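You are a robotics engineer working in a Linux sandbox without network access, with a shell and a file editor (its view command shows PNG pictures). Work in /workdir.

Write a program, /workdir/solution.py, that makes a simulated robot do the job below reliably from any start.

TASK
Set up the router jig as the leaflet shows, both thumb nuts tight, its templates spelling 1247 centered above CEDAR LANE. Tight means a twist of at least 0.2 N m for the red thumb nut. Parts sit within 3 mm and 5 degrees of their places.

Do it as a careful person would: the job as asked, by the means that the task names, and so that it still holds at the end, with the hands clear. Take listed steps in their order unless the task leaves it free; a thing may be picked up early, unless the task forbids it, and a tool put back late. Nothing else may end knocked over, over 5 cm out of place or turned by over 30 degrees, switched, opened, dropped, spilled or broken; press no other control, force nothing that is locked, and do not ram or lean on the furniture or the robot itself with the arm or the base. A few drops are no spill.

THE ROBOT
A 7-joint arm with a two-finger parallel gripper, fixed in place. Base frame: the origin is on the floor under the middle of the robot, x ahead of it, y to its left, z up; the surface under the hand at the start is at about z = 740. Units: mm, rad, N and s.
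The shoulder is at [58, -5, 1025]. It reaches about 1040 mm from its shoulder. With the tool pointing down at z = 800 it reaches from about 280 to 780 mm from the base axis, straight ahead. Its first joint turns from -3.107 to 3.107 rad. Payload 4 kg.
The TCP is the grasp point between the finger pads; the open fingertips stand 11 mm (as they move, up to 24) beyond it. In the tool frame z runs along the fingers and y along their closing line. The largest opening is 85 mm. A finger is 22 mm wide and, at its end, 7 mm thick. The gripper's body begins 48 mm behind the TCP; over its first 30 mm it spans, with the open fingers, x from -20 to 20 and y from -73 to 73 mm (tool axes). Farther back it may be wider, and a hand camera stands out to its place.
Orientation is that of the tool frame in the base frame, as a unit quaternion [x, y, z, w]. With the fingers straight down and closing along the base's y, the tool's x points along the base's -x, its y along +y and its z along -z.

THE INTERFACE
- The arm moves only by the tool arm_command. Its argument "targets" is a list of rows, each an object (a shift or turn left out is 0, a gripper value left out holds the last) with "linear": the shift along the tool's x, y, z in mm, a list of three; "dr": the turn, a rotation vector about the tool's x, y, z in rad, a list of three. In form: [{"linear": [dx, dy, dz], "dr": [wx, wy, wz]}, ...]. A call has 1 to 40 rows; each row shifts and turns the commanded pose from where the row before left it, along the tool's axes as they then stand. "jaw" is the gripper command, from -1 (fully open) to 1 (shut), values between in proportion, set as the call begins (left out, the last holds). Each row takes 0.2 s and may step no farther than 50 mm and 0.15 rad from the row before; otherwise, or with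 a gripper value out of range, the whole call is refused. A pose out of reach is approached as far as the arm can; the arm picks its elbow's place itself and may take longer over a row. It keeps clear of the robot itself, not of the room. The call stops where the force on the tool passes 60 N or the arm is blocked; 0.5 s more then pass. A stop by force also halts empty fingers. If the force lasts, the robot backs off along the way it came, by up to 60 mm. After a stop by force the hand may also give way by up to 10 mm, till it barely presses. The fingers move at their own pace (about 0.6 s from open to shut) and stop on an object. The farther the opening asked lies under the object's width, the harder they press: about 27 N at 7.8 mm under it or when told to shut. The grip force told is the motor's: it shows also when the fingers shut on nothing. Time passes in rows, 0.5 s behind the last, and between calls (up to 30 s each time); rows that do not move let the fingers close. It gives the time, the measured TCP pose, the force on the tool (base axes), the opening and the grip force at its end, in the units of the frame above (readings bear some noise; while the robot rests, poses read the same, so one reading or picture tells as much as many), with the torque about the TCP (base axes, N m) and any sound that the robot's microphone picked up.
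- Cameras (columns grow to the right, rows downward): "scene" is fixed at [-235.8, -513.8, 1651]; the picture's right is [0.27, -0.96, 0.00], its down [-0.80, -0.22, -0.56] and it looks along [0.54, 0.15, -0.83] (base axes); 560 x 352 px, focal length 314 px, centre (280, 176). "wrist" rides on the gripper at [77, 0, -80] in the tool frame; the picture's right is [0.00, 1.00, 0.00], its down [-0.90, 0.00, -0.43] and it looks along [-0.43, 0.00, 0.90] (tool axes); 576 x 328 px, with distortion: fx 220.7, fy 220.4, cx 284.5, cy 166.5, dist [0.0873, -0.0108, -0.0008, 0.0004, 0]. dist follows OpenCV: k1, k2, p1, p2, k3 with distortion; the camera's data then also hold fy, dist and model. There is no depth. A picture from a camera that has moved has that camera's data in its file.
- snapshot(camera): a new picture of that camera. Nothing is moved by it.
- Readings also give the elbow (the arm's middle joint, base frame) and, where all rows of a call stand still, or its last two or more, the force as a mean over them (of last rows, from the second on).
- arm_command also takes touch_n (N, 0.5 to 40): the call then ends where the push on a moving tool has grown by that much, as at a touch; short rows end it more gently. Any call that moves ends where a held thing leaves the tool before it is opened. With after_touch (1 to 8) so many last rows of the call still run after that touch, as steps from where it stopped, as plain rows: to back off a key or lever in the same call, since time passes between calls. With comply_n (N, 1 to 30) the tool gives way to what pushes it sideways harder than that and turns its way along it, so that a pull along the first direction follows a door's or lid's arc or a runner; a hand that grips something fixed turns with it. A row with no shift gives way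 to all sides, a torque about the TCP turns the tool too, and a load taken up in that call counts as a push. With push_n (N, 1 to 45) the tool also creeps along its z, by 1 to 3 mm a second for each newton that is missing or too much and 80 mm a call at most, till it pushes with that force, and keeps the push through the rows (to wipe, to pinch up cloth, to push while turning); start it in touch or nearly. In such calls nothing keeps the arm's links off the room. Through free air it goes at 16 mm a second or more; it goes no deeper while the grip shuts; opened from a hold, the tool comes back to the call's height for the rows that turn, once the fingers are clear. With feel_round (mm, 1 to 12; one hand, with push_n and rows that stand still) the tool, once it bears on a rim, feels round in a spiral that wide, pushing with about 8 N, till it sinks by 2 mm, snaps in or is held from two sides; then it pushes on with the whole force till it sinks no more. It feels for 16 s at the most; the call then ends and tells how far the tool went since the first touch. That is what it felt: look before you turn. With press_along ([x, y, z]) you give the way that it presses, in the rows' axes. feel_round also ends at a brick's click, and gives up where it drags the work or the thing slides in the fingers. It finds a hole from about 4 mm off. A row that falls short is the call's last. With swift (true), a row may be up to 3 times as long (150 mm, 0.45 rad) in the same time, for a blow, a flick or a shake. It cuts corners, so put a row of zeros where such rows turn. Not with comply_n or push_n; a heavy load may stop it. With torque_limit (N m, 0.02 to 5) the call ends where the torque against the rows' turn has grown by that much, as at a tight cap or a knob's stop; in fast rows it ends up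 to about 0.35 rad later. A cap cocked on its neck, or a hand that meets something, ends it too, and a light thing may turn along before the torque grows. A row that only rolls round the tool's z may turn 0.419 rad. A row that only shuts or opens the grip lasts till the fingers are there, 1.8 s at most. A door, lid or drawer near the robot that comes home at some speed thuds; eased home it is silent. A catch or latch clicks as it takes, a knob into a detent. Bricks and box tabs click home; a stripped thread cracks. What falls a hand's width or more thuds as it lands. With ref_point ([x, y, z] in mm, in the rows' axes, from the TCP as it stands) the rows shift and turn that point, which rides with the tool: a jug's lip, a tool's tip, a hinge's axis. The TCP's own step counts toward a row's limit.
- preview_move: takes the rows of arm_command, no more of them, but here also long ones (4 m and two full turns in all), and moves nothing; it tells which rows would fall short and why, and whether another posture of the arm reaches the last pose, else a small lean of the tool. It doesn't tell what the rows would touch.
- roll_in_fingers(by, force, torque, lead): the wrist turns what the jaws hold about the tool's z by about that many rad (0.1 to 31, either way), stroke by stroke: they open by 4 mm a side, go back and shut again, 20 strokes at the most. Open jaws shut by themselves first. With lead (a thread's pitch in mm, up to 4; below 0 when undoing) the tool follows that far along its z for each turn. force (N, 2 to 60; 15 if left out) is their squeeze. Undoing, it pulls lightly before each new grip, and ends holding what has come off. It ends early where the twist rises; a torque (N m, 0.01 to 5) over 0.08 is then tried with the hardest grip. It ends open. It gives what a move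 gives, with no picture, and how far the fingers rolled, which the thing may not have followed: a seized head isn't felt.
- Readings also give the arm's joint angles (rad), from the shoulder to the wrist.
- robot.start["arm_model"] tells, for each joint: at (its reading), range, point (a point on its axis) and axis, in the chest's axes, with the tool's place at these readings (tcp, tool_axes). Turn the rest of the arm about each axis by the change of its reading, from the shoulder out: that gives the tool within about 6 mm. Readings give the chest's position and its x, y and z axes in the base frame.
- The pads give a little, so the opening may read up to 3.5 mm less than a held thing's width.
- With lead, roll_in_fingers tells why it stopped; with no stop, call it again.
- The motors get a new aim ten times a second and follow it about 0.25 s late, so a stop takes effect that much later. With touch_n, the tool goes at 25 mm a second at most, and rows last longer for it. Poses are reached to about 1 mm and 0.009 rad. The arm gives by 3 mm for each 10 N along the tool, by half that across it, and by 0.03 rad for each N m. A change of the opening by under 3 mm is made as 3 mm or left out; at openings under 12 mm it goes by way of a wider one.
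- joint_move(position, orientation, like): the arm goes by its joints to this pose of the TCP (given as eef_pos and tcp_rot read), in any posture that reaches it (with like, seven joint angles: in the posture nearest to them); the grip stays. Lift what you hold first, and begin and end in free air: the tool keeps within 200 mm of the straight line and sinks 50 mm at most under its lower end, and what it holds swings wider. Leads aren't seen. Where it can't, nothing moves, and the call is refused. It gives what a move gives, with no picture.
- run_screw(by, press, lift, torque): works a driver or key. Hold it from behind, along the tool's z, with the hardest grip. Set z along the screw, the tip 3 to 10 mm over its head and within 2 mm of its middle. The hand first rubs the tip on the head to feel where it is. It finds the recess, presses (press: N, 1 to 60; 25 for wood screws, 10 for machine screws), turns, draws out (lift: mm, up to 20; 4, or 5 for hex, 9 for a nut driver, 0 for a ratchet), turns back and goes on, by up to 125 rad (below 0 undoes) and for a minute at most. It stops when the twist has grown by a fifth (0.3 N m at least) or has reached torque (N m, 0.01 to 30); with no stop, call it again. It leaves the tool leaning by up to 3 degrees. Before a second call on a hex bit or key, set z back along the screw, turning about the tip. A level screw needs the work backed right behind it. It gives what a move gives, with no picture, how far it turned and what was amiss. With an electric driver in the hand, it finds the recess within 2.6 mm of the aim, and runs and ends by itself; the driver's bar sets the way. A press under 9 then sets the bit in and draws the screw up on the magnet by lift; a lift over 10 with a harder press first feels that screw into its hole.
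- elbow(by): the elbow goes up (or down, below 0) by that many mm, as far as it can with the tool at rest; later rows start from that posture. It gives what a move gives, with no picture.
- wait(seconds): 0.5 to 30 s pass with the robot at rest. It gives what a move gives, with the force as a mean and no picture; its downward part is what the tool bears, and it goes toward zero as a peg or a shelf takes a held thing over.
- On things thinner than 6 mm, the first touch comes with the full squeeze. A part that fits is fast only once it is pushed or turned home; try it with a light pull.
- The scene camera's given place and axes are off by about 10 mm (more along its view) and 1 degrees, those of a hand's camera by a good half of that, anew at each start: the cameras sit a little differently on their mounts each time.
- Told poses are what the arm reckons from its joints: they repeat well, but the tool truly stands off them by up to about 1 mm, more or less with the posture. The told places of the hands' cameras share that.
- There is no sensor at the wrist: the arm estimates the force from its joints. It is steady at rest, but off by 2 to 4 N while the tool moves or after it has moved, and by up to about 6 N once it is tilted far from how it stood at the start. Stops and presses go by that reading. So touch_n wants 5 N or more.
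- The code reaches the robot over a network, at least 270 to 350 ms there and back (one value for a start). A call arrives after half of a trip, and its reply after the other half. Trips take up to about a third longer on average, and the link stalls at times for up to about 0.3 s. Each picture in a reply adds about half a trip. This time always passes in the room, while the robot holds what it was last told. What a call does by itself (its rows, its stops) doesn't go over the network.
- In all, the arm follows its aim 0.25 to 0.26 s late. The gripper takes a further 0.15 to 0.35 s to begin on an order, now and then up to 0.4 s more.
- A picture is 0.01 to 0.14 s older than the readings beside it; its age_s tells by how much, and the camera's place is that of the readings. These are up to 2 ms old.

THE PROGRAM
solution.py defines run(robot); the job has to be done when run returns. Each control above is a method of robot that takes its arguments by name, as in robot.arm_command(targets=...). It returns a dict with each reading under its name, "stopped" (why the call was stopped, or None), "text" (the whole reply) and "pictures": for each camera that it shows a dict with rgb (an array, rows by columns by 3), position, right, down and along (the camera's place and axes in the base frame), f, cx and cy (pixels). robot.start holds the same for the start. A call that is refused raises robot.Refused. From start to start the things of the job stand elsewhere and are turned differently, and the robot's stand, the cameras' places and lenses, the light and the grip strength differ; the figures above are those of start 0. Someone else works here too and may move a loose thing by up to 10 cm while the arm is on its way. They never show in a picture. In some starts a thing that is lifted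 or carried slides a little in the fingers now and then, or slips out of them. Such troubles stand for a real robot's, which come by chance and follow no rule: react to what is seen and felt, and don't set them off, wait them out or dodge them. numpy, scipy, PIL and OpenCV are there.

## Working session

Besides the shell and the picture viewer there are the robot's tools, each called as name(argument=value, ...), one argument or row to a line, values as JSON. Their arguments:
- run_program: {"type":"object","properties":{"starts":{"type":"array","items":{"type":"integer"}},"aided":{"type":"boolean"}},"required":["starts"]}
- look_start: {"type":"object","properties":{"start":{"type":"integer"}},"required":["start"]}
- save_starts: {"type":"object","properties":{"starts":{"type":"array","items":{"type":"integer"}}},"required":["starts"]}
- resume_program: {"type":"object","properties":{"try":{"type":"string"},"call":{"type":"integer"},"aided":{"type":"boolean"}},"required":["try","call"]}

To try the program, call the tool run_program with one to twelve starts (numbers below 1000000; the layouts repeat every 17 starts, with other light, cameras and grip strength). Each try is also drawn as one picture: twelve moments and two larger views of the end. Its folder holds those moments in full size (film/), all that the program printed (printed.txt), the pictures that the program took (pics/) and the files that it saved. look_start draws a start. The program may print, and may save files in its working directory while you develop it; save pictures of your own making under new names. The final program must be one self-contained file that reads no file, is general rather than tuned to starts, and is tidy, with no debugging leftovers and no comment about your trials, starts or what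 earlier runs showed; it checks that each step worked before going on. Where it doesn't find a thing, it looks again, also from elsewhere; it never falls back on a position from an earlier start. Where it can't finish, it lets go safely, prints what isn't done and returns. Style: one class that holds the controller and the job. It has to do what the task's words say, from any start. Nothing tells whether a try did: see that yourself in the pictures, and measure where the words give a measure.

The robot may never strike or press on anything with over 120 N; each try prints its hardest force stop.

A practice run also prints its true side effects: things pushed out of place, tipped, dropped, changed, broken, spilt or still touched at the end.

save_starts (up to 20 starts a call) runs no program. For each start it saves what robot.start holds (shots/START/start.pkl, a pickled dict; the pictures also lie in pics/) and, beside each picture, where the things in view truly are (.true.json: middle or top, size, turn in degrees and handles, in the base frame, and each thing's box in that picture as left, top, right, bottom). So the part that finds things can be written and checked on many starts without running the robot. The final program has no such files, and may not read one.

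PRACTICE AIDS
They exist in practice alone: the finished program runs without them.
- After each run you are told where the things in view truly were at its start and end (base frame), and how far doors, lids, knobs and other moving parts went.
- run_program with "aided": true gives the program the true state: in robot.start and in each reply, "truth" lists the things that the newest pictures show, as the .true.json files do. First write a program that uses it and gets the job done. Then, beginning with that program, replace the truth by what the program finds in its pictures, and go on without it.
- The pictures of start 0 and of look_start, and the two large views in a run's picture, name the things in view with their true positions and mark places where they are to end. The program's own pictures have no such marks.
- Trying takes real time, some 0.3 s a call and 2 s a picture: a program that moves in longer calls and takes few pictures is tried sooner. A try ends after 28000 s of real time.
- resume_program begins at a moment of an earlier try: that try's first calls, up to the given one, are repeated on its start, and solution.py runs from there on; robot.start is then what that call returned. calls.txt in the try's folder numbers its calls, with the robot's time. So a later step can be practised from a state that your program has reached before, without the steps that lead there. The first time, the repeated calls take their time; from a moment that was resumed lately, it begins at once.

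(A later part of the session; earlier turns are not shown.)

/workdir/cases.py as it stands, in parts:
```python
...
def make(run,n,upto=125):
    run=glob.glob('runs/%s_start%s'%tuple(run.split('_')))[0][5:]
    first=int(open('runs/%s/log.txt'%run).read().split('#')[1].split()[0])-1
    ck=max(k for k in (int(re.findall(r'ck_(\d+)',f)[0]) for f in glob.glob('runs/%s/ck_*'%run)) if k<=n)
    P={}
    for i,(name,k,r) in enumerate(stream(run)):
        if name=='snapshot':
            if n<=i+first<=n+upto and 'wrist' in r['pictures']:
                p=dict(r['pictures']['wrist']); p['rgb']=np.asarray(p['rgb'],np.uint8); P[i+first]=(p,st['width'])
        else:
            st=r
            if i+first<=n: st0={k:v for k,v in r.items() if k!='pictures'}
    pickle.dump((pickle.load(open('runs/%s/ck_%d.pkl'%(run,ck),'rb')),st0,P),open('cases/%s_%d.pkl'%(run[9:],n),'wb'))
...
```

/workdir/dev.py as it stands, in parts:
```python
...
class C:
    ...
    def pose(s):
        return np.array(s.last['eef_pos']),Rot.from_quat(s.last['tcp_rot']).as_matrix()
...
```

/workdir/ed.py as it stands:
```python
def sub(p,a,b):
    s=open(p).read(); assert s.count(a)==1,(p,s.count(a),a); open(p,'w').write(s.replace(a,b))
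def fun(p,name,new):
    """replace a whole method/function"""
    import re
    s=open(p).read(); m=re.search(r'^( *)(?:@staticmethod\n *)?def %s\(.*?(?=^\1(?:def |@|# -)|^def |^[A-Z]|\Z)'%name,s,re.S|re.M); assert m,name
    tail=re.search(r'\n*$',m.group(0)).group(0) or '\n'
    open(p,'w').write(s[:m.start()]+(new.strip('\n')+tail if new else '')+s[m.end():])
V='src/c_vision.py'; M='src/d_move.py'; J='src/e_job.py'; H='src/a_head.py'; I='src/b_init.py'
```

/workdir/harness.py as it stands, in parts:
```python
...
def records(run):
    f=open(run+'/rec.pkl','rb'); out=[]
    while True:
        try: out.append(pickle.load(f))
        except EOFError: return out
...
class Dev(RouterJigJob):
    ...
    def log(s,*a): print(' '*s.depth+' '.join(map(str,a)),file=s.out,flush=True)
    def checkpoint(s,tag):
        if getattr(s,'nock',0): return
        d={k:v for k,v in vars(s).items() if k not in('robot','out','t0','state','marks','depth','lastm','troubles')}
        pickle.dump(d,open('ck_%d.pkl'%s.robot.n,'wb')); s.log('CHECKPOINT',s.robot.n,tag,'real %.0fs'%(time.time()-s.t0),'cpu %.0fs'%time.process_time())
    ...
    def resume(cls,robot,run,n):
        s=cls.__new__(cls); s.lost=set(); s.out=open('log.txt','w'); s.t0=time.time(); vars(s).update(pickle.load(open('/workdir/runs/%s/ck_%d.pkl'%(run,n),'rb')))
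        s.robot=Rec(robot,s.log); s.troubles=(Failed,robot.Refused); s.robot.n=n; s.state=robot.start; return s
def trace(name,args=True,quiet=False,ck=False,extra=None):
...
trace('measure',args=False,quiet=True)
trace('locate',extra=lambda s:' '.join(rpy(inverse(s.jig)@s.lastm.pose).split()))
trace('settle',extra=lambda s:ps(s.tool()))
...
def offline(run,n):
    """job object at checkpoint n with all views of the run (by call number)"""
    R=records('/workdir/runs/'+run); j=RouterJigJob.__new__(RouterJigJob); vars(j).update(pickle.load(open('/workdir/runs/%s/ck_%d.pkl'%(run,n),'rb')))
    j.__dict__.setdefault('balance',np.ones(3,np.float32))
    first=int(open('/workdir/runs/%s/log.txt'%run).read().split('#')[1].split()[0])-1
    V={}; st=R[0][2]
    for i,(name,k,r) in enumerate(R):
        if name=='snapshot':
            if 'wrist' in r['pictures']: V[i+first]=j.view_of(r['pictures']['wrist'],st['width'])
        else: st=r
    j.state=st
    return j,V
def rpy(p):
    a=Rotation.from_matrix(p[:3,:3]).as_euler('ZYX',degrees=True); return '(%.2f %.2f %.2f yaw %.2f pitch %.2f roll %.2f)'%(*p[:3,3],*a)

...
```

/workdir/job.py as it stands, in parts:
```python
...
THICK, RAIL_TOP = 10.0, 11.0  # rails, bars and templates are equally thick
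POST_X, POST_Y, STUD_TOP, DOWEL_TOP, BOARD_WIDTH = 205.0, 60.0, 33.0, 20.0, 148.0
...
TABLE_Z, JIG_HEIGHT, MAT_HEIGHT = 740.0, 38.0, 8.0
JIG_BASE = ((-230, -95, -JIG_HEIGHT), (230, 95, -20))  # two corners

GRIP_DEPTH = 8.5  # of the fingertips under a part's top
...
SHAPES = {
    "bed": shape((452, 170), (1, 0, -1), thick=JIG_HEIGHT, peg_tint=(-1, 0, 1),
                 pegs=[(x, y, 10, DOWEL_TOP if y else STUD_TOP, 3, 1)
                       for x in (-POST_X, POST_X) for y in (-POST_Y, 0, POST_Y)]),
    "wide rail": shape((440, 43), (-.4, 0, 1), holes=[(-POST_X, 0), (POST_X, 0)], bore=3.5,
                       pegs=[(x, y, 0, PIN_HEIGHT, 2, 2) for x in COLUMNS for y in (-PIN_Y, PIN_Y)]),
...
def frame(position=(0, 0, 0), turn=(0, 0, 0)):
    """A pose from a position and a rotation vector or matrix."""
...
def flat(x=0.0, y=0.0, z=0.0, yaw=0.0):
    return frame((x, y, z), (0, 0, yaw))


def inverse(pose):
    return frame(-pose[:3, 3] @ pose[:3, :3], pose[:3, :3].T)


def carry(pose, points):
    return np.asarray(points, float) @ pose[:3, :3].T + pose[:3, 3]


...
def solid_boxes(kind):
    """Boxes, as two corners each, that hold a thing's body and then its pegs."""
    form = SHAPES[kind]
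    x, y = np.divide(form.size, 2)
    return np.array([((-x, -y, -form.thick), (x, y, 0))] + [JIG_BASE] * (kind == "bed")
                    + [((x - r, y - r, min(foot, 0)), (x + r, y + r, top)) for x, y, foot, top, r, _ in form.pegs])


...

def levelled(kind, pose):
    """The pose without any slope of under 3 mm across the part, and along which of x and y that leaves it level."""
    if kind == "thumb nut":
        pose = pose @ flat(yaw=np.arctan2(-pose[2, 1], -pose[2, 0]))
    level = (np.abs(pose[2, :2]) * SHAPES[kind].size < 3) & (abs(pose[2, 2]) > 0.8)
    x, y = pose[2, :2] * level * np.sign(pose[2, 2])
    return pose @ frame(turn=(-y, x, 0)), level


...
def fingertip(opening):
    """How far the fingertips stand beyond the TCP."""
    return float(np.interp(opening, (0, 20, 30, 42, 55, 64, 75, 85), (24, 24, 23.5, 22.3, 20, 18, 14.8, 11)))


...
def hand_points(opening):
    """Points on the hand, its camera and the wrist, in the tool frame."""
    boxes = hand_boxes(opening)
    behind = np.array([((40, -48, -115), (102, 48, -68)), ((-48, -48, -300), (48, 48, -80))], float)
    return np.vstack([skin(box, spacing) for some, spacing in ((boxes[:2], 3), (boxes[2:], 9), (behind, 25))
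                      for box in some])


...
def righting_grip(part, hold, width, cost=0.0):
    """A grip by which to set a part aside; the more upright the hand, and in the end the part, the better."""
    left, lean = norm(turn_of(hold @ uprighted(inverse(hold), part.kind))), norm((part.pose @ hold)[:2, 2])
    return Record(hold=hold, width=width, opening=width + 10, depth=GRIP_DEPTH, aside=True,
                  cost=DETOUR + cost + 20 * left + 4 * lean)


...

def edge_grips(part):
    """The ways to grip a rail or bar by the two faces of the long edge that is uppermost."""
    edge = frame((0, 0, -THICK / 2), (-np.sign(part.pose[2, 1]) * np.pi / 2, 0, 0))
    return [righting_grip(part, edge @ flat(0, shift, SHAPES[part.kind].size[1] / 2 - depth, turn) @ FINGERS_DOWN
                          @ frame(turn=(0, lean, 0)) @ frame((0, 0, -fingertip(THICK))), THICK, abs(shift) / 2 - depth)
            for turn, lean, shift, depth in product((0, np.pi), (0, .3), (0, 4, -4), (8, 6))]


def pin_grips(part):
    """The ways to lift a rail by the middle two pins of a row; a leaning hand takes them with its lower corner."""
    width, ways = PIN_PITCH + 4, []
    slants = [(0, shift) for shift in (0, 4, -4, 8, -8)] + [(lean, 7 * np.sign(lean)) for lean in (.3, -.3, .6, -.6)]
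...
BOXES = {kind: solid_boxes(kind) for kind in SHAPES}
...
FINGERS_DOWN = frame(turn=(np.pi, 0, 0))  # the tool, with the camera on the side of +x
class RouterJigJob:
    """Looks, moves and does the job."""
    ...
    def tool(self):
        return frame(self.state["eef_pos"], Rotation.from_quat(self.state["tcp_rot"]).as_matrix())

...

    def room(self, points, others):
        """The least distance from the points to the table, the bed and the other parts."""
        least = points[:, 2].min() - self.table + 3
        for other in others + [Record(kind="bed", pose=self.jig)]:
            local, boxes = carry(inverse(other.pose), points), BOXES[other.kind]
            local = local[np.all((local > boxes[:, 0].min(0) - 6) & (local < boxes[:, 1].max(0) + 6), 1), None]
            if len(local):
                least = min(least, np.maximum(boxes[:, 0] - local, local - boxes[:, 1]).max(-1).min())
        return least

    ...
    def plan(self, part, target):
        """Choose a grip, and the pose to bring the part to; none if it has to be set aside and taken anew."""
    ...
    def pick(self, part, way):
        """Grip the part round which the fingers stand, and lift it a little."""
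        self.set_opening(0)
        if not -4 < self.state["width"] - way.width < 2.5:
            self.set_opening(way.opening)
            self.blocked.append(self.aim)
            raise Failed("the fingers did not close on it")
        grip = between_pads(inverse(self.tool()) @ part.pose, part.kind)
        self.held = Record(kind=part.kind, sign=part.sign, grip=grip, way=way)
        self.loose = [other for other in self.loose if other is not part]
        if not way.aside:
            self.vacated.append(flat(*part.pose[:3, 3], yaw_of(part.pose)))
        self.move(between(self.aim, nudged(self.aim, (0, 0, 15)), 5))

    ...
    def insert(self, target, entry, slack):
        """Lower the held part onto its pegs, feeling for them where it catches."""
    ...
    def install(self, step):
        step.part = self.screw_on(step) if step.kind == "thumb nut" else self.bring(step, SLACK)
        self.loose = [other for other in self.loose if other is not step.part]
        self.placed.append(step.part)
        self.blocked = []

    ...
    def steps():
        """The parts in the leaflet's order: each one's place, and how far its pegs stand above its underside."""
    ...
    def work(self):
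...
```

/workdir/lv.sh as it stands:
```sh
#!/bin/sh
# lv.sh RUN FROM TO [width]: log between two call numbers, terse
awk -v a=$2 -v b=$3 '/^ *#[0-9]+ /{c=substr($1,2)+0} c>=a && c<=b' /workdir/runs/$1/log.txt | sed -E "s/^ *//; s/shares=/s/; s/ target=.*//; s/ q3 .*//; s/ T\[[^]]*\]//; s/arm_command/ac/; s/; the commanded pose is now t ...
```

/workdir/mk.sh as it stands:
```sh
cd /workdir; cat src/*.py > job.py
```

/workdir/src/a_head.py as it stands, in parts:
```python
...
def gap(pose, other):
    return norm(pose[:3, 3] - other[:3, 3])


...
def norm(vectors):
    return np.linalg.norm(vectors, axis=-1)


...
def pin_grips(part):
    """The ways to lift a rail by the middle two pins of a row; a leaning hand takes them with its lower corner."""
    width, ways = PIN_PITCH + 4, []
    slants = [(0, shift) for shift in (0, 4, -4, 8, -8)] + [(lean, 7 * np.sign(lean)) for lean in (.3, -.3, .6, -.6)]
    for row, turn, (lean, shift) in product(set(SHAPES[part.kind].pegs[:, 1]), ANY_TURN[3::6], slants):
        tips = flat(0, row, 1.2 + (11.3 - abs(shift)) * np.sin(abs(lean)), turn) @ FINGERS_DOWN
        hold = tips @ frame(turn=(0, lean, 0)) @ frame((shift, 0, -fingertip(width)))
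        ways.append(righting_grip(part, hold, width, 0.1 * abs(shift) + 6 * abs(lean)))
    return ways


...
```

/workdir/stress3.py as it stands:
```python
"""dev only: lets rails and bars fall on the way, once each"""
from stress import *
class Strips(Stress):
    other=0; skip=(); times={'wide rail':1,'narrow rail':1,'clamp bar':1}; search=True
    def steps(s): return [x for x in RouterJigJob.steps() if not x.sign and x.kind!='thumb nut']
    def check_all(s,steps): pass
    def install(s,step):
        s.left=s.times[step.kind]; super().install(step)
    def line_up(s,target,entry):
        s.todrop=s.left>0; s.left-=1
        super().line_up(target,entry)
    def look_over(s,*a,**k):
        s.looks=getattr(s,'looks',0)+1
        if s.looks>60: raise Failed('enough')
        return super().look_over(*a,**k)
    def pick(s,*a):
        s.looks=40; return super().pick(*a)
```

```bash
cd /workdir; cp -r src src_v5; cat > /tmp/e.py <<'X'
import sys; sys.path.insert(0,'/workdir')
from ed import *
sub(H,'''JIG_BASE = ((-230, -95, -JIG_HEIGHT), (230, 95, -20))  # two corners
''','''JIG_BODY = [((-230, -95, -JIG_HEIGHT), (230, 95, -20)),  # two corners each of the base, the board and the end blocks
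            ((-184, -BOARD_WIDTH / 2, -20), (184, BOARD_WIDTH / 2, 0)),
            ((-226, -85, -20), (-184, 85, 0)), ((184, -85, -20), (226, 85, 0))]
''')
sub(H,'''    return np.array([((-x, -y, -form.thick), (x, y, 0))] + [JIG_BASE] * (kind == "bed")
''','''    return np.array((JIG_BODY if kind == "bed" else [((-x, -y, -form.thick), (x, y, 0))])
''')
sub(H,'''def levelled(kind, pose):''','''def distance_from(part, points):
    """The least distance from a thing to those of the points that come near it."""
    local, boxes = carry(inverse(part.pose), points), BOXES[part.kind]
    local = local[np.all((local > boxes[:, 0].min(0) - 6) & (local < boxes[:, 1].max(0) + 6), 1), None]
    return np.maximum(boxes[:, 0] - local, local - boxes[:, 1]).max(-1).min(initial=np.inf)


def levelled(kind, pose):''')
fun(J,'room','''    def room(self, points, others):
        """The least distance from the points to the table, the bed and the other parts."""
        things = others + [Record(kind="bed", pose=self.jig)]
        return min(points[:, 2].min() - self.table + 3, *(distance_from(thing, points) for thing in things))
''')
fun(H,'edge_grips','''def edge_grips(part):
    """The ways to grip a rail or bar by the two faces of the long edge that is uppermost."""
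    edge = frame((0, 0, -THICK / 2), (-np.sign(part.pose[2, 1]) * np.pi / 2, 0, 0))
    edge, ways = edge @ flat(z=SHAPES[part.kind].size[1] / 2 - 4), []
    for turn, lean, roll, shift, depth in product((0, np.pi), (0, .3), np.arange(-3, 4) * 0.2, range(-3, 4), (4, 2)):
        tips = edge @ frame(turn=(roll, 0, 0)) @ flat(0, shift, -depth, turn) @ FINGERS_DOWN @ frame(turn=(0, lean, 0))
        hold = tips @ frame((0, 0, -fingertip(THICK)))
        play = distance_from(part, carry(part.pose @ hold, hand_points(THICK + 10)))
        ways.append(righting_grip(part, hold, THICK, 3 * max(0.0, 2.5 - play) + 8 * abs(roll) - 4 - depth))
    return ways
''')
X
python3 /tmp/e.py; sh mk.sh; awk 'length>120' job.py
cat > t63.py <<'X'
from harness import *
import sys,re
j,V=offline('043_start324',55); j.held=None
part=Record(kind='wide rail',sign=None,pose=j.jig@frame((-2.3,-104.5,-14.1),(np.radians(60.1),0,0)))
j.loose=[p for p in j.loose if not (p.kind=='narrow rail' and abs((inverse(j.jig)@p.pose)[1,3]+125)<10)]+[Record(kind='narrow rail',sign=None,pose=j.jig@flat(-5,-127,-12))]
for k in range(12):
    t=time.time(); way=j.plan(part,j.jig@flat(0,0,11)); tool=part.pose@way.hold; tj=inverse(j.jig)@tool
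    pts=carry(tool,hand_points(way.opening)); g=inverse(way.hold)
    print('  cost %.1f w %.0f z %s tips %s room %.1f play %.1f  %.1fs'%(way.cost,way.width,tj[:3,2],carry(tj,(0,0,24)),j.room(pts,j.loose+j.placed),distance_from(part,pts),time.time()-t))
    j.blocked.append(tool)
X
python3 t63.py
```

```text
  cost 24.6 w 10 z [-0.   -0.12 -0.99] tips [ -2.3  -92.92  -5.27] room 0.9 play 2.4  0.6s
  cost 30.2 w 10 z [ 0.   -0.32 -0.95] tips [ -2.3  -95.55  -4.27] room 1.6 play 1.3  0.7s
  cost 35.8 w 10 z [-0.    0.08 -1.  ] tips [ -2.3  -93.12  -5.57] room 1.9 play 1.6  0.8s
  cost 39.3 w 10 z [ 0.   -0.5  -0.87] tips [ -2.3  -94.17  -2.16] room -0.6 play 2.7  0.8s
  cost 45.2 w 10 z [-0.3   0.07 -0.95] tips [ -2.3  -94.12  -5.64] room 2.6 play 0.3  0.8s
  cost 50.8 w 10 z [ 0.3   0.07 -0.95] tips [ -2.3  -94.12  -5.64] room 2.6 play 0.3  0.8s
  cost 51.6 w 10 z [ 0.   -0.5  -0.87] tips [ -2.3  -90.71  -4.15] room -3.1 play 2.7  0.8s
  cost 59.3 w 10 z [ 0.   -0.5  -0.87] tips [ -2.3  -94.17  -2.16] room -0.6 play 2.7  0.8s
  cost 60.8 w 10 z [-0.    0.08 -1.  ] tips [ -2.3  -93.12  -5.57] room 1.9 play 1.6  0.9s
  cost 70.2 w 10 z [-0.3   0.07 -0.95] tips [ -2.3  -94.12  -5.64] room 2.6 play 0.3  0.9s
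  cost 71.1 w 10 z [ 0.   -0.66 -0.75] tips [ -2.3  -93.33  -5.08] room -7.8 play 2.7  0.8s
  cost 75.8 w 10 z [ 0.3   0.07 -0.95] tips [ -2.3  -94.12  -5.64] room 2.6 play 0.3  0.9s
```

```bash
cd /workdir; cat > /tmp/e.py <<'X'
import sys; sys.path.insert(0,'/workdir')
from ed import *
sub(H,'''    slants = [(0, shift) for shift in (0, 4, -4, 8, -8)] + [(lean, 7 * np.sign(lean)) for lean in (.3, -.3, .6, -.6)]
''','''    slants = [(0, shift) for shift in (0, 4, -4, 8, -8)]
    slants += [(side * lean, side * 7) for side, lean in product((-1, 1), (.3, .6, .9))]
''')
X
python3 /tmp/e.py; sh mk.sh
cat > many.py <<'X'
"""dev only: goes on from one of several earlier moments, told apart by the tool's place"""
from harness import *
import re,glob
def go(robot,cases):
    p=np.array(robot.start['eef_pos'])
    for a in cases.split():
        r,n=a.split(':'); name='%s_start%s'%tuple(r.split('_')); n=int(n)
        line=open('/workdir/runs/%s/log.txt'%name).read().split('#%d '%n)[1].split('\n')[0]
        if norm(np.array(eval(re.search(r'-> (\[.*?\])',line).group(1)))-p)<2: break
    else: raise Exception('no such case')
    j=Dev.resume(robot,name,n); j.troubles=(Failed,robot.Refused,np.linalg.LinAlgError); j.log('CASE',a)
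    todo=[s for s in j.steps() if not any(gap(p.pose,j.jig@s.place)<8 and p.kind==s.kind for p in j.placed) and (not j.held or s.kind==j.held.kind)]
    import builtins; job.print=lambda *a:None
    try: j.install(todo[0]); print('done',todo[0].name)
    except Exception as e: traceback.print_exc(file=j.out); print('FAILED',repr(e))
    j.checkpoint('end')
X
cat > solution.py <<'X'
import sys; sys.path.insert(0,'/workdir')
from many import go
def run(robot): go(robot,'043_324:55 032_306:60 031_310:57 031_301:57 031_308:54 032_300:59')
X
ls runs/032_start306/ck_* runs/031_start310/ck_* runs/031_start301/ck_* runs/031_start308/ck_* runs/032_start300/ck_* | tr '\n' ' ' | sed 's/runs\///g'
python3 - <<'X'
import re
s=open('harness.py').read()
s=s.replace("trace('locate',extra=lambda s:' '.join(rpy(inverse(s.jig)@s.lastm.pose).split()))","trace('locate',extra=lambda s:' '.join(rpy(inverse(s.jig)@s.loose[-1].pose).split()))")
open('harness.py','w').write(s)
X
```

```text
031_start301/ck_0.pkl 031_start301/ck_39.pkl 031_start301/ck_54.pkl 031_start301/ck_55.pkl 031_start301/ck_57.pkl 031_start301/ck_90.pkl 031_start301/ck_94.pkl 031_start308/ck_0.pkl 031_start308/ck_38.pkl 031_start308/ck_384.pkl 031_start308/ck_51.pkl 031_start308/ck_52.pkl 031_start308/ck_54.pkl 031_start310/ck_0.pkl 031_start310/ck_39.pkl 031_start310/ck_54.pkl 031_start310/ck_55.pkl 031_start310/ck_57.pkl 031_start310/ck_78.pkl 031_start310/ck_82.pkl 032_start300/ck_0.pkl 032_start300/ck_144.pkl 032_start300/ck_42.pkl 032_start300/ck_56.pkl 032_start300/ck_57.pkl 032_start300/ck_59.pkl 032_start306/ck_0.pkl 032_start306/ck_219.pkl 032_start306/ck_41.pkl 032_start306/ck_57.pkl 032_start306/ck_58.pkl 032_start306/ck_60.pkl 
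```

resume_program(
  try="043_start324",
  call=55,
)

```text
start 324: the program ran to its end; ended at 1089 s after 346 calls; force stops 0; side effects: jig rail mid is still touched; picture: runs/044_start324/film.png
truly, at the start (base frame, mm): router jig bed middle [483.0, 78.0, 775.0], turned -90.0 degrees; narrow pin rail middle [258.0, 82.0, 764.0], turned -90.0 degrees; wide pin rail middle [309.0, 83.0, 764.0], turned -90.0 degrees; narrow pin rail middle [360.0, 83.0, 764.0], turned -90.0 degrees; clamp bar middle [554.0, 541.0, 752.0], turned -177.0 degrees; clamp bar middle [546.0, -288.0, 753.0], turned 178.0 degrees; number one template middle [390.0, 433.0, 753.0], turned -90.0 degrees; number two template middle [406.0, -222.0, 753.0], turned 97.0 degrees; number four template middle [308.0, 373.0, 753.0], turned -90.0 degrees; number seven template middle [504.0, -293.0, 753.0], turned -4.0 degrees; letter c template middle [299.0, -243.0, 753.0], turned -158.0 degrees; letter e template middle [289.0, 537.0, 751.0], turned -66.0 degrees; letter d template middle [475.0, -225.0, 753.0], turned -92.0 degrees; letter a template middle [473.0, 373.0, 753.0], turned -90.0 degrees; letter r template middle [381.0, -347.0, 753.0], turned -57.0 degrees; letter l template middle [308.0, 433.0, 753.0], turned -90.0 degrees
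truly, at the end (base frame, mm): router jig bed middle [483.0, 78.0, 775.0], turned -90.0 degrees; narrow pin rail middle [256.0, 83.0, 764.0], turned -90.0 degrees; wide pin rail middle [379.0, 81.0, 762.0], turned -90.0 degrees; narrow pin rail middle [355.0, 83.0, 764.0], turned -91.0 degrees; clamp bar middle [554.0, 541.0, 752.0], turned -177.0 degrees; clamp bar middle [546.0, -288.0, 753.0], turned 178.0 degrees; number one template middle [390.0, 433.0, 753.0], turned -90.0 degrees; number two template middle [406.0, -222.0, 753.0], turned 97.0 degrees; number four template middle [308.0, 373.0, 753.0], turned -90.0 degrees; number seven template middle [504.0, -293.0, 753.0], turned -4.0 degrees; letter c template middle [299.0, -243.0, 753.0], turned -158.0 degrees; letter e template middle [289.0, 537.0, 751.0], turned -66.0 degrees; letter a template middle [473.0, 373.0, 753.0], turned -90.0 degrees; letter r template middle [381.0, -347.0, 753.0], turned -57.0 degrees; letter l template middle [308.0, 433.0, 753.0], turned -90.0 degrees; letter a template middle [390.0, -282.0, 753.0], turned -92.0 degrees
FAILED Failed(Failed('the fingers did not close on it'))
```

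```bash
cd /workdir; ./lv.sh 044_start324 70 500 | grep -E "plan|< locate|FAILED|TEXT|jaw: 1.0|set_aside|release" | cut -c1-125 | head -60
```

```text
#72 253s ac[1] {jaw: 1.0} -> [373.1, 80.4, 802.2] F[-1.1, -0.2, 1.2] w0.0
FAILED in pick : the fingers did not close on it
< locate   (-2.40 -104.30 -14.97 yaw 0.02 pitch -0.14 roll 59.66)
< plan  <hold=(0.00 35.14 4.63 y0.00 t112.92) opening=20.00 depth=8.50 cost=26.10> 
TEXT stopped in row 6: TOUCH
< locate   (-2.87 -104.41 -14.42 yaw 0.02 pitch -0.22 roll 59.53)
< plan  <hold=(0.00 30.27 24.04 y-90.00 t128.43) opening=50.00 depth=8.50 cost=30.89> 
#106 347s ac[1] {jaw: 1.0} -> [373.0, 81.6, 802.2] F[-1.3, 0.4, 1.4] w0.0
FAILED in pick : the fingers did not close on it
< locate   (-3.50 -104.42 -14.27 yaw 0.01 pitch -0.15 roll 58.70)
< plan  <hold=(0.00 36.51 1.91 y0.00 t101.46) opening=20.00 depth=8.50 cost=31.88> 
TEXT stopped in row 6: TOUCH
< locate   (-3.06 -104.38 -14.72 yaw 0.03 pitch -0.20 roll 58.80)
< plan  <hold=(0.00 -3.73 24.04 y-90.00 t128.43) opening=50.00 depth=8.50 cost=35.59> 
< locate   (-3.34 -104.51 -14.48 yaw -0.00 pitch -0.33 roll 58.78)
< plan  <hold=(0.00 -3.73 24.04 y-90.00 t128.43) opening=50.00 depth=8.50 cost=36.49> 
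TEXT stopped in row 3: TOUCH
< locate   (-3.89 -104.38 -14.68 yaw -0.05 pitch -0.10 roll 59.02)
< plan  <hold=(0.00 32.88 7.94 y0.00 t124.38) opening=20.00 depth=8.50 cost=36.95> 
#169 512s ac[1] {jaw: 1.0} -> [388.6, 81.9, 797.4] F[-1.4, -0.5, 4.4] w13.2
FAILED in pick : the fingers did not close on it
< locate   (-3.37 -104.69 -14.06 yaw 0.03 pitch -0.10 roll 64.99)
< plan  <hold=(0.00 30.27 24.04 y-90.00 t128.43) opening=50.00 depth=8.50 cost=26.66> 
#187 574s ac[1] {jaw: 1.0} -> [368.8, 81.3, 801.5] F[-0.9, -0.4, 0.6] w0.0
FAILED in pick : the fingers did not close on it
< locate   (-3.32 -104.43 -14.80 yaw 0.06 pitch -0.33 roll 59.32)
< plan  <hold=(-7.09 33.77 5.13 y15.90 t111.84) opening=20.00 depth=8.50 cost=43.29> 
TEXT stopped in row 6: TOUCH
< locate   (-3.71 -104.42 -14.28 yaw -0.02 pitch -0.25 roll 58.62)
< plan  <hold=(7.09 33.77 5.13 y164.10 t111.84) opening=20.00 depth=8.50 cost=48.50> 
TEXT stopped in row 6: TOUCH
< locate   (-3.73 -104.51 -14.19 yaw -0.00 pitch -0.18 roll 58.51)
< plan  <hold=(0.00 30.27 24.04 y-90.00 t128.43) opening=50.00 depth=8.50 cost=50.55> 
#239 699s ac[1] {jaw: 1.0} -> [373.7, 81.1, 802.3] F[-1.2, 0.4, 0.4] w0.0
FAILED in pick : the fingers did not close on it
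< locate   (-3.23 -104.44 -14.50 yaw -0.03 pitch -0.21 roll 57.75)
< plan  <hold=(0.00 -3.73 24.04 y-90.00 t128.43) opening=50.00 depth=8.50 cost=51.68> 
TEXT stopped in row 3: TOUCH
< locate   (-3.47 -104.52 -14.77 yaw -0.01 pitch -0.26 roll 58.16)
< plan  <hold=(-7.09 31.43 8.16 y14.32 t122.64) opening=20.00 depth=8.50 cost=55.32> 
TEXT stopped in row 6: TOUCH
#273 781s ac[1] {jaw: 1.0} -> [388.9, 90.1, 800.5] F[0.3, -0.9, 3.1] w12.8
FAILED in pick : the fingers did not close on it
< locate   (-2.88 -104.31 -14.96 yaw 0.00 pitch -0.07 roll 58.01)
< plan  <hold=(0.00 39.26 -8.39 y0.00 t78.54) opening=20.00 depth=8.50 cost=58.08> 
TEXT stopped in row 3: TOUCH
< locate   (-3.41 -104.38 -14.27 yaw -0.01 pitch -0.10 roll 57.87)
< plan  <hold=(-7.09 31.43 8.16 y14.32 t122.64) opening=20.00 depth=8.50 cost=60.31> 
TEXT stopped in row 6: TOUCH
#309 870s ac[1] {jaw: 1.0} -> [388.8, 90.1, 799.8] F[-0.1, 0.3, 3.3] w13.2
FAILED in pick : the fingers did not close on it
< locate   (-2.92 -104.33 -14.90 yaw 0.03 pitch -0.04 roll 59.84)
< plan  <hold=(0.00 39.50 -3.00 y0.00 t90.00) opening=20.00 depth=8.50 cost=58.15> 
TEXT stopped in row 5: TOUCH
< locate   (-3.74 -104.09 -13.92 yaw 0.04 pitch -0.11 roll 59.18)
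< plan  <hold=(7.09 31.43 8.16 y165.68 t122.64) opening=20.00 depth=8.50 cost=65.59> 
TEXT stopped in row 6: TOUCH
#345 964s ac[1] {jaw: 1.0} -> [387.9, 73.9, 799.8] F[-1.0, 1.4, 4.7] w13.2
FAILED in pick : the fingers did not close on it
< locate   (-2.63 -103.98 -13.98 yaw -0.09 pitch -0.02 roll 62.15)
```

```bash
cd /workdir; ./lv.sh 044_start324 83 92 150;  ./lv.sh 044_start324 116 124 150; ./lv.sh 044_start324 163 170 150; python3 - <<'X'
from harness import *
R=records('runs/044_start324'); j,V=offline('043_start324',55)
L=open('runs/044_start324/log.txt').read()
for i,(n,k,r) in enumerate(R):
    if n=='arm_command' and (k.get('touch_n')==6) :
        j.state=r; t=inverse(j.jig)@j.tool()
        print(i+55,'tips',carry(t,(0,0,24)),'z',t[:3,2],'F',np.array(r['contact_force'])@j.jig[:3,:3],'T',np.array(r['torque'])@j.jig[:3,:3],r['width'],bool(r['stopped']))
X
```

```text
#83 279s ac[3]  -> [294.8, 190.1, 854.2] F[-0.1, 0.2, -1.5] w85.2
#84 282s joint_move  -> [397.2, 79.8, 854.6] F[-2.2, 1.5, 1.6] w85.2
#85 283s ac[3] {jaw: 0.53} -> [397.1, 80.0, 835.6] F[-1.7, 0.7, 1.2] w20.0
< fit wide rail <(378.49 81.48 763.31 y-90.06 t59.66) score=0.95 s[0.95 0.   0.38]> 
#87 285s ac[2] {touch_n: 12.0} -> [394.3, 79.7, 813.1] F[-1.1, 0.2, 0.7] w20.0
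#88 287s ac[6] {touch_n: 6.0} -> [393.0, 80.3, 799.4] F[-1.3, 0.2, 2.3] w20.0
TEXT stopped in row 6: TOUCH
#89 288s ac[1]  -> [393.2, 80.2, 801.5] F[-0.7, -0.2, 0.8] w20.0
#90 290s ac[5]  -> [393.0, 80.4, 858.9] F[-1.7, -0.2, -0.5] w20.0
#91 304s joint_move  -> [520.8, 186.7, 865.7] F[-1.7, 0.1, 1.1] w20.0
#92 306s ac[1] {jaw: -1.0} -> [520.8, 186.7, 865.8] F[-1.7, 0.0, 1.1] w85.2
< locate   (-3.50 -104.42 -14.27 yaw 0.01 pitch -0.15 roll 58.70)
< plan  <hold=(0.00 36.51 1.91 y0.00 t101.46) opening=20.00 depth=8.50 cost=31.88> 
#117 373s ac[3]  -> [294.9, 191.3, 858.3] F[-0.4, 0.0, -0.3] w85.2
#118 376s joint_move  -> [409.5, 81.3, 861.4] F[-1.0, 1.2, 0.8] w85.2
#119 378s ac[4] {jaw: 0.53} -> [409.4, 80.9, 833.4] F[-1.2, 1.0, 2.3] w19.5
< fit wide rail <(378.53 82.54 764.27 y-90.08 t58.69) score=0.87 s[0.87 0.   0.38]> 
#121 380s ac[2] {touch_n: 12.0} -> [401.3, 81.5, 812.2] F[-0.7, 0.7, 2.0] w19.5
#122 382s ac[6] {touch_n: 6.0} -> [397.9, 81.2, 803.0] F[-1.4, 1.0, 2.2] w19.2
TEXT stopped in row 6: TOUCH
#123 383s ac[1]  -> [398.6, 81.4, 805.1] F[-1.1, 1.0, 0.6] w19.5
#124 385s ac[5]  -> [399.1, 80.9, 860.1] F[-0.8, 1.4, 0.2] w19.5
#163 502s ac[1]  -> [295.3, 191.9, 851.1] F[-0.2, -0.2, 0.0] w85.2
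#164 505s joint_move  -> [386.1, 81.6, 852.8] F[-2.0, 0.2, 0.7] w85.2
#165 507s ac[1] {jaw: 0.53} -> [385.8, 81.5, 835.5] F[-0.9, 0.8, 1.7] w20.0
< fit wide rail <(378.35 82.22 763.49 y-90.01 t59.01) score=0.96 s[0.96 0.   0.33]> 
#167 509s ac[2] {touch_n: 12.0} -> [387.0, 81.9, 813.1] F[-1.1, 0.4, 2.4] w20.0
#168 511s ac[6] {touch_n: 6.0} -> [388.9, 81.8, 796.0] F[-0.5, 0.0, 1.7] w20.0
#169 512s ac[1] {jaw: 1.0} -> [388.6, 81.9, 797.4] F[-1.4, -0.5, 4.4] w13.2
#170 514s ac[1] {jaw: 0.53} -> [388.4, 81.6, 798.3] F[-0.4, 0.8, 0.9] w20.0
FAILED in pick : the fingers did not close on it
71 tips [  -2.75 -105.81   -0.42] z [ 0.    0.15 -0.99] F [ 0.4 -0.9  1.3] T [0.26 0.13 0.08] 50.5 False
88 tips [ -2.5  -92.95  -2.68] z [ 0.   -0.13 -0.99] F [-0.2 -1.3  2.3] T [0.33 0.03 0.08] 20.0 True
105 tips [  -3.41 -107.4     0.25] z [ 0.    0.14 -0.99] F [-0.1 -0.6  1.8] T [0.21 0.09 0.08] 50.5 False
122 tips [ -3.47 -92.96   2.11] z [ 0.   -0.34 -0.94] F [-1.  -1.4  2.2] T [ 0.22 -0.04  0.07] 19.2 True
152 tips [  -3.56 -126.08  -14.4 ] z [ 0.    0.13 -0.99] F [ 0.4 -0.8  2.5] T [0.26 0.09 0.05] 50.5 True
168 tips [ -4.13 -92.44  -6.24] z [-0.    0.06 -1.  ] F [-0.  -0.5  1.7] T [ 0.24  0.1  -0.08] 20.0 False
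186 tips [  -3.26 -107.98   -0.22] z [-0.    0.23 -0.97] F [-0.8 -0.8  1.1] T [0.2  0.05 0.04] 50.5 False
204 tips [ -4.88 -93.69  -0.8 ] z [ 0.3  -0.13 -0.95] F [-0.5 -1.2  2.4] T [ 0.35 -0.06 -0.04] 19.5 True
221 tips [ -2.37 -93.67  -0.4 ] z [-0.29 -0.14 -0.95] F [-0.1 -1.2  2.1] T [0.33 0.13 0.  ] 19.5 True
238 tips [  -3.16 -106.37   -0.12] z [ 0.    0.12 -0.99] F [-0.9 -0.6  1.1] T [ 0.3  -0.05 -0.09] 50.5 False
255 tips [  -3.16 -125.76  -14.44] z [ 0.    0.11 -0.99] F [ 0.1 -1.4  2.7] T [ 0.27  0.12 -0.09] 50.5 True
271 tips [ -4.18 -93.1   -4.25] z [ 0.3   0.04 -0.95] F [ 0.7 -1.3  1.4] T [0.43 0.31 0.09] 20.0 True
290 tips [ -2.45 -79.37  10.66] z [ 0.01 -0.69 -0.73] F [-0.2 -0.9  5.2] T [ 0.35  0.1  -0.06] 19.5 True
307 tips [ -3.19 -93.12  -4.06] z [ 0.3   0.04 -0.95] F [-1.1  0.   1.7] T [ 0.15 -0.15 -0.11] 19.5 True
326 tips [ -2.93 -88.27   7.17] z [ 0.   -0.5  -0.86] F [-0.3 -0.9  4. ] T [ 0.17  0.02 -0.1 ] 19.2 True
343 tips [ -3.85 -93.12  -4.69] z [-0.29  0.06 -0.95] F [ 0.2 -1.4  2.2] T [ 0.14 -0.08 -0.07] 20.5 True
364 tips [ -2.63 -93.76  -5.44] z [ 0.    0.11 -0.99] F [-1.  -0.3  1.1] T [ 0.14 -0.1  -0.09] 20.0 False
382 tips [ -2.73 -88.65   7.32] z [ 0.   -0.48 -0.88] F [-0.5 -0.4  2.9] T [ 0.37 -0.16  0.01] 20.5 True
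399 tips [ -4.21 -94.05  -4.94] z [ 0.3   0.11 -0.95] F [-0.2  0.5  1.8] T [ 0.14  0.16 -0.05] 19.5 False
```

```bash
cd /workdir; cat > /tmp/e.py <<'X'
import sys; sys.path.insert(0,'/workdir')
from ed import *
sub(H,'''    slants = [(0, shift) for shift in (0, 4, -4, 8, -8)]
    slants += [(side * lean, side * 7) for side, lean in product((-1, 1), (.3, .6, .9))]
''','''    slants = [(0, shift) for shift in (0, 4, -4, 8, -8)] + [(lean, 7 * np.sign(lean)) for lean in (.3, -.3, .6, -.6)]
''')
sub(H,'''JIG_BODY = [((-230, -95, -JIG_HEIGHT), (230, 95, -20)),  # two corners each of the base, the board and the end blocks
            ((-184, -BOARD_WIDTH / 2, -20), (184, BOARD_WIDTH / 2, 0)),
''','''JIG_BODY = [((-230, -95, -JIG_HEIGHT), (230, 95, -20)), ((-184, -76, -20), (184, 76, 0)),  # base, board and end blocks
''')
sub(J,'''        if not -4 < self.state["width"] - way.width < 2.5:''','''        if not -4 < self.state["width"] - way.width < (5 if way.aside else 2.5):''')
X
python3 /tmp/e.py; sh mk.sh; awk 'length>120' job.py; python3 t63.py | head -6
```

```text
  cost 28.4 w 10 z [ 0.   -0.32 -0.95] tips [ -2.3  -95.55  -4.27] room 0.5 play 1.3  0.8s
  cost 34.6 w 10 z [-0.   -0.12 -0.99] tips [ -2.3  -94.91  -5.03] room 1.1 play 0.6  0.8s
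  cost 40.5 w 10 z [-0.    0.08 -1.  ] tips [ -2.3  -94.12  -5.64] room 0.8 play 1.0  0.9s
  cost 40.6 w 10 z [ 0.   -0.5  -0.87] tips [ -2.3  -94.17  -2.16] room -1.1 play 2.7  0.8s
  cost 49.4 w 10 z [-0.3   0.07 -0.95] tips [ -2.3  -94.12  -5.64] room 0.6 play 0.3  1.0s
  cost 54.8 w 10 z [ 0.   -0.5  -0.87] tips [ -2.3  -91.7   -5.89] room -4.8 play 2.7  0.9s
```

resume_program(
  try="043_start324",
  call=55,
)

```text
start 324: the program ran to its end; ended at 500 s after 125 calls; force stops 0; side effects: none; picture: runs/045_start324/film.png
truly, at the start (base frame, mm): router jig bed middle [483.0, 78.0, 775.0], turned -90.0 degrees; narrow pin rail middle [258.0, 82.0, 764.0], turned -90.0 degrees; wide pin rail middle [309.0, 83.0, 764.0], turned -90.0 degrees; narrow pin rail middle [360.0, 83.0, 764.0], turned -90.0 degrees; clamp bar middle [554.0, 541.0, 752.0], turned -177.0 degrees; clamp bar middle [546.0, -288.0, 753.0], turned 178.0 degrees; number one template middle [390.0, 433.0, 753.0], turned -90.0 degrees; number two template middle [406.0, -222.0, 753.0], turned 97.0 degrees; number four template middle [308.0, 373.0, 753.0], turned -90.0 degrees; number seven template middle [504.0, -293.0, 753.0], turned -4.0 degrees; letter c template middle [299.0, -243.0, 753.0], turned -158.0 degrees; letter e template middle [289.0, 537.0, 751.0], turned -66.0 degrees; letter d template middle [475.0, -225.0, 753.0], turned -92.0 degrees; letter a template middle [473.0, 373.0, 753.0], turned -90.0 degrees; letter r template middle [381.0, -347.0, 753.0], turned -57.0 degrees; letter l template middle [308.0, 433.0, 753.0], turned -90.0 degrees
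truly, at the end (base frame, mm): router jig bed middle [484.0, 78.0, 775.0], turned -90.0 degrees; narrow pin rail middle [256.0, 83.0, 764.0], turned -90.0 degrees; wide pin rail middle [483.0, 78.0, 787.0], turned -90.0 degrees; narrow pin rail middle [355.0, 83.0, 764.0], turned -90.0 degrees; clamp bar middle [554.0, 541.0, 752.0], turned -177.0 degrees; clamp bar middle [546.0, -288.0, 753.0], turned 178.0 degrees; number one template middle [390.0, 433.0, 753.0], turned -90.0 degrees; number two template middle [406.0, -222.0, 753.0], turned 97.0 degrees; number four template middle [308.0, 373.0, 753.0], turned -90.0 degrees; number seven template middle [504.0, -293.0, 753.0], turned -4.0 degrees; letter c template middle [299.0, -243.0, 753.0], turned -158.0 degrees; letter e template middle [289.0, 537.0, 751.0], turned -66.0 degrees; letter d template middle [475.0, -225.0, 753.0], turned -92.0 degrees; letter a template middle [473.0, 373.0, 753.0], turned -90.0 degrees; letter r template middle [381.0, -347.0, 753.0], turned -57.0 degrees; letter l template middle [308.0, 433.0, 753.0], turned -90.0 degrees
done wide rail
```

```bash
cd /workdir; ./lv.sh 045_start324 70 500 | grep -E "plan|< locate|FAILED|TEXT|jaw: 1.0|set_aside|release|check_grip" | cut -c1-135 | head -40
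```

```text
TEXT stopped in row 6: TOUCH
< locate   (-2.39 -104.77 -13.84 yaw -0.08 pitch -0.09 roll 60.16)
< plan  <hold=(0.00 34.75 5.55 y0.00 t112.92) opening=20.00 depth=8.50 cost=34.07> 
TEXT stopped in row 6: TOUCH
#90 291s ac[1] {jaw: 1.0} -> [393.3, 80.3, 804.8] F[-0.9, 0.3, 7.4] w0.0
FAILED in pick : the fingers did not close on it
< locate   (-2.45 -104.31 -14.59 yaw 0.03 pitch -0.18 roll 57.73)
< plan  <hold=(0.00 32.31 8.77 y0.00 t124.38) opening=20.00 depth=8.50 cost=42.33> 
#108 341s ac[1] {jaw: 1.0} -> [389.2, 80.3, 797.2] F[-0.3, -0.7, 6.1] w13.2
> set_aside []
TEXT stopped in row 8: TOUCH
< release  <wide rail (293.37 81.10 785.50 y-89.51 t50.03)> 
< set_aside  <wide rail (293.37 81.10 785.50 y-89.51 t50.03)> 
< locate   (-2.71 -187.73 3.99 yaw 0.47 pitch -0.08 roll 46.09)
< plan  <hold=(-0.00 37.50 -7.00 y180.00 t90.00) opening=20.00 depth=8.50 cost=20.48> 
< locate   (-3.23 -181.59 -12.53 yaw 0.47 pitch -0.01 roll 0.00)
< plan  <hold=(-0.00 -0.00 13.62 y180.00 t180.00) opening=51 depth=8.50 cost=1.23
#146 438s ac[1] {jaw: 1.0} -> [301.7, 80.1, 779.3] F[-1.6, 0.1, 2.2] w42.8
< check_grip   grip (0.42 0.15 -13.99 yaw -179.86 pitch 0.08 roll 0.00) in jig (0.41 -0.04 48.03 yaw 0.13 pitch -0.01 roll 0.09)
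TEXT stopped in row 15: TOUCH
< check_grip   grip (1.19 0.20 -13.93 yaw -179.93 pitch -2.84 roll 0.00) in jig (-0.40 0.21 18.99 yaw 0.06 pitch -2.77 roll 0.09)
< release  <wide rail (483.30 78.23 788.97 y-89.93 t2.68)> 
< locate   (-0.21 0.17 10.96 yaw -0.02 pitch -0.01 roll 0.00)
```

```bash
cd /workdir; cat > /tmp/e.py <<'X'
import sys; sys.path.insert(0,'/workdir')
from ed import *
fun(H,'edge_grips','''def edge_grips(part):
    """The ways to grip a rail or bar by the two faces of the long edge that is uppermost."""
    edge, ways = frame((0, 0, -THICK / 2), (-np.sign(part.pose[2, 1]) * np.pi / 2, 0, 0)), []
    breadth = SHAPES[part.kind].size[1]
    depths = {6, 8, min(breadth - 6, 12)}
    for turn, lean, roll, shift, depth in product((0, np.pi), (0, .3), np.arange(-3, 4) * 0.2, range(-3, 4), depths):
        tips = edge @ frame((0, 0, (breadth - depth) / 2), (roll, 0, 0)) @ flat(0, shift, -depth / 2, turn)
        hold = tips @ FINGERS_DOWN @ frame(turn=(0, lean, 0)) @ frame((0, 0, -fingertip(THICK)))
        play = distance_from(part, carry(part.pose @ hold, hand_points(THICK + 10)))
        ways.append(righting_grip(part, hold, THICK, 3 * max(0.0, 2.5 - play) + 4 * abs(roll) - depth))
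    return ways
''')
sub(J,'''(5 if way.aside else 2.5)''','''(7 if way.aside else 2.5)''')
X
python3 /tmp/e.py; sh mk.sh; awk 'length>120' job.py; python3 t63.py | head -6
cat > stress5.py <<'X'
"""dev only: lets rails fall on the way"""
from stress3 import *
import job
job.print=lambda *a:None
class Rails(Strips):
    times={'wide rail':2,'narrow rail':1}
    def steps(s): return RouterJigJob.steps()[:3]
X
cat > solution.py <<'X'
import sys; sys.path.insert(0,'/workdir')
from stress5 import *
def run(robot):
    Rails(robot).work()
X
```

```text
  cost 22.8 w 10 z [-0.   -0.12 -0.99] tips [ -2.3  -94.16  -8.99] room -0.0 play 2.1  0.8s
  cost 28.5 w 10 z [ 0.   -0.32 -0.95] tips [ -2.3  -95.29  -8.53] room -0.7 play 2.5  1.0s
  cost 35.4 w 10 z [-0.    0.08 -1.  ] tips [ -2.3  -94.96  -9.37] room 1.7 play -0.3  1.2s
  cost 40.5 w 10 z [-0.3  -0.12 -0.95] tips [ -2.3  -96.15  -8.75] room 1.5 play -0.0  1.2s
  cost 45.6 w 10 z [ 0.   -0.5  -0.87] tips [ -2.3  -94.17  -2.16] room -1.1 play 2.7  1.2s
  cost 48.1 w 10 z [-0.3   0.07 -0.95] tips [ -2.3  -94.96  -9.37] room 1.4 play -0.6  1.2s
```

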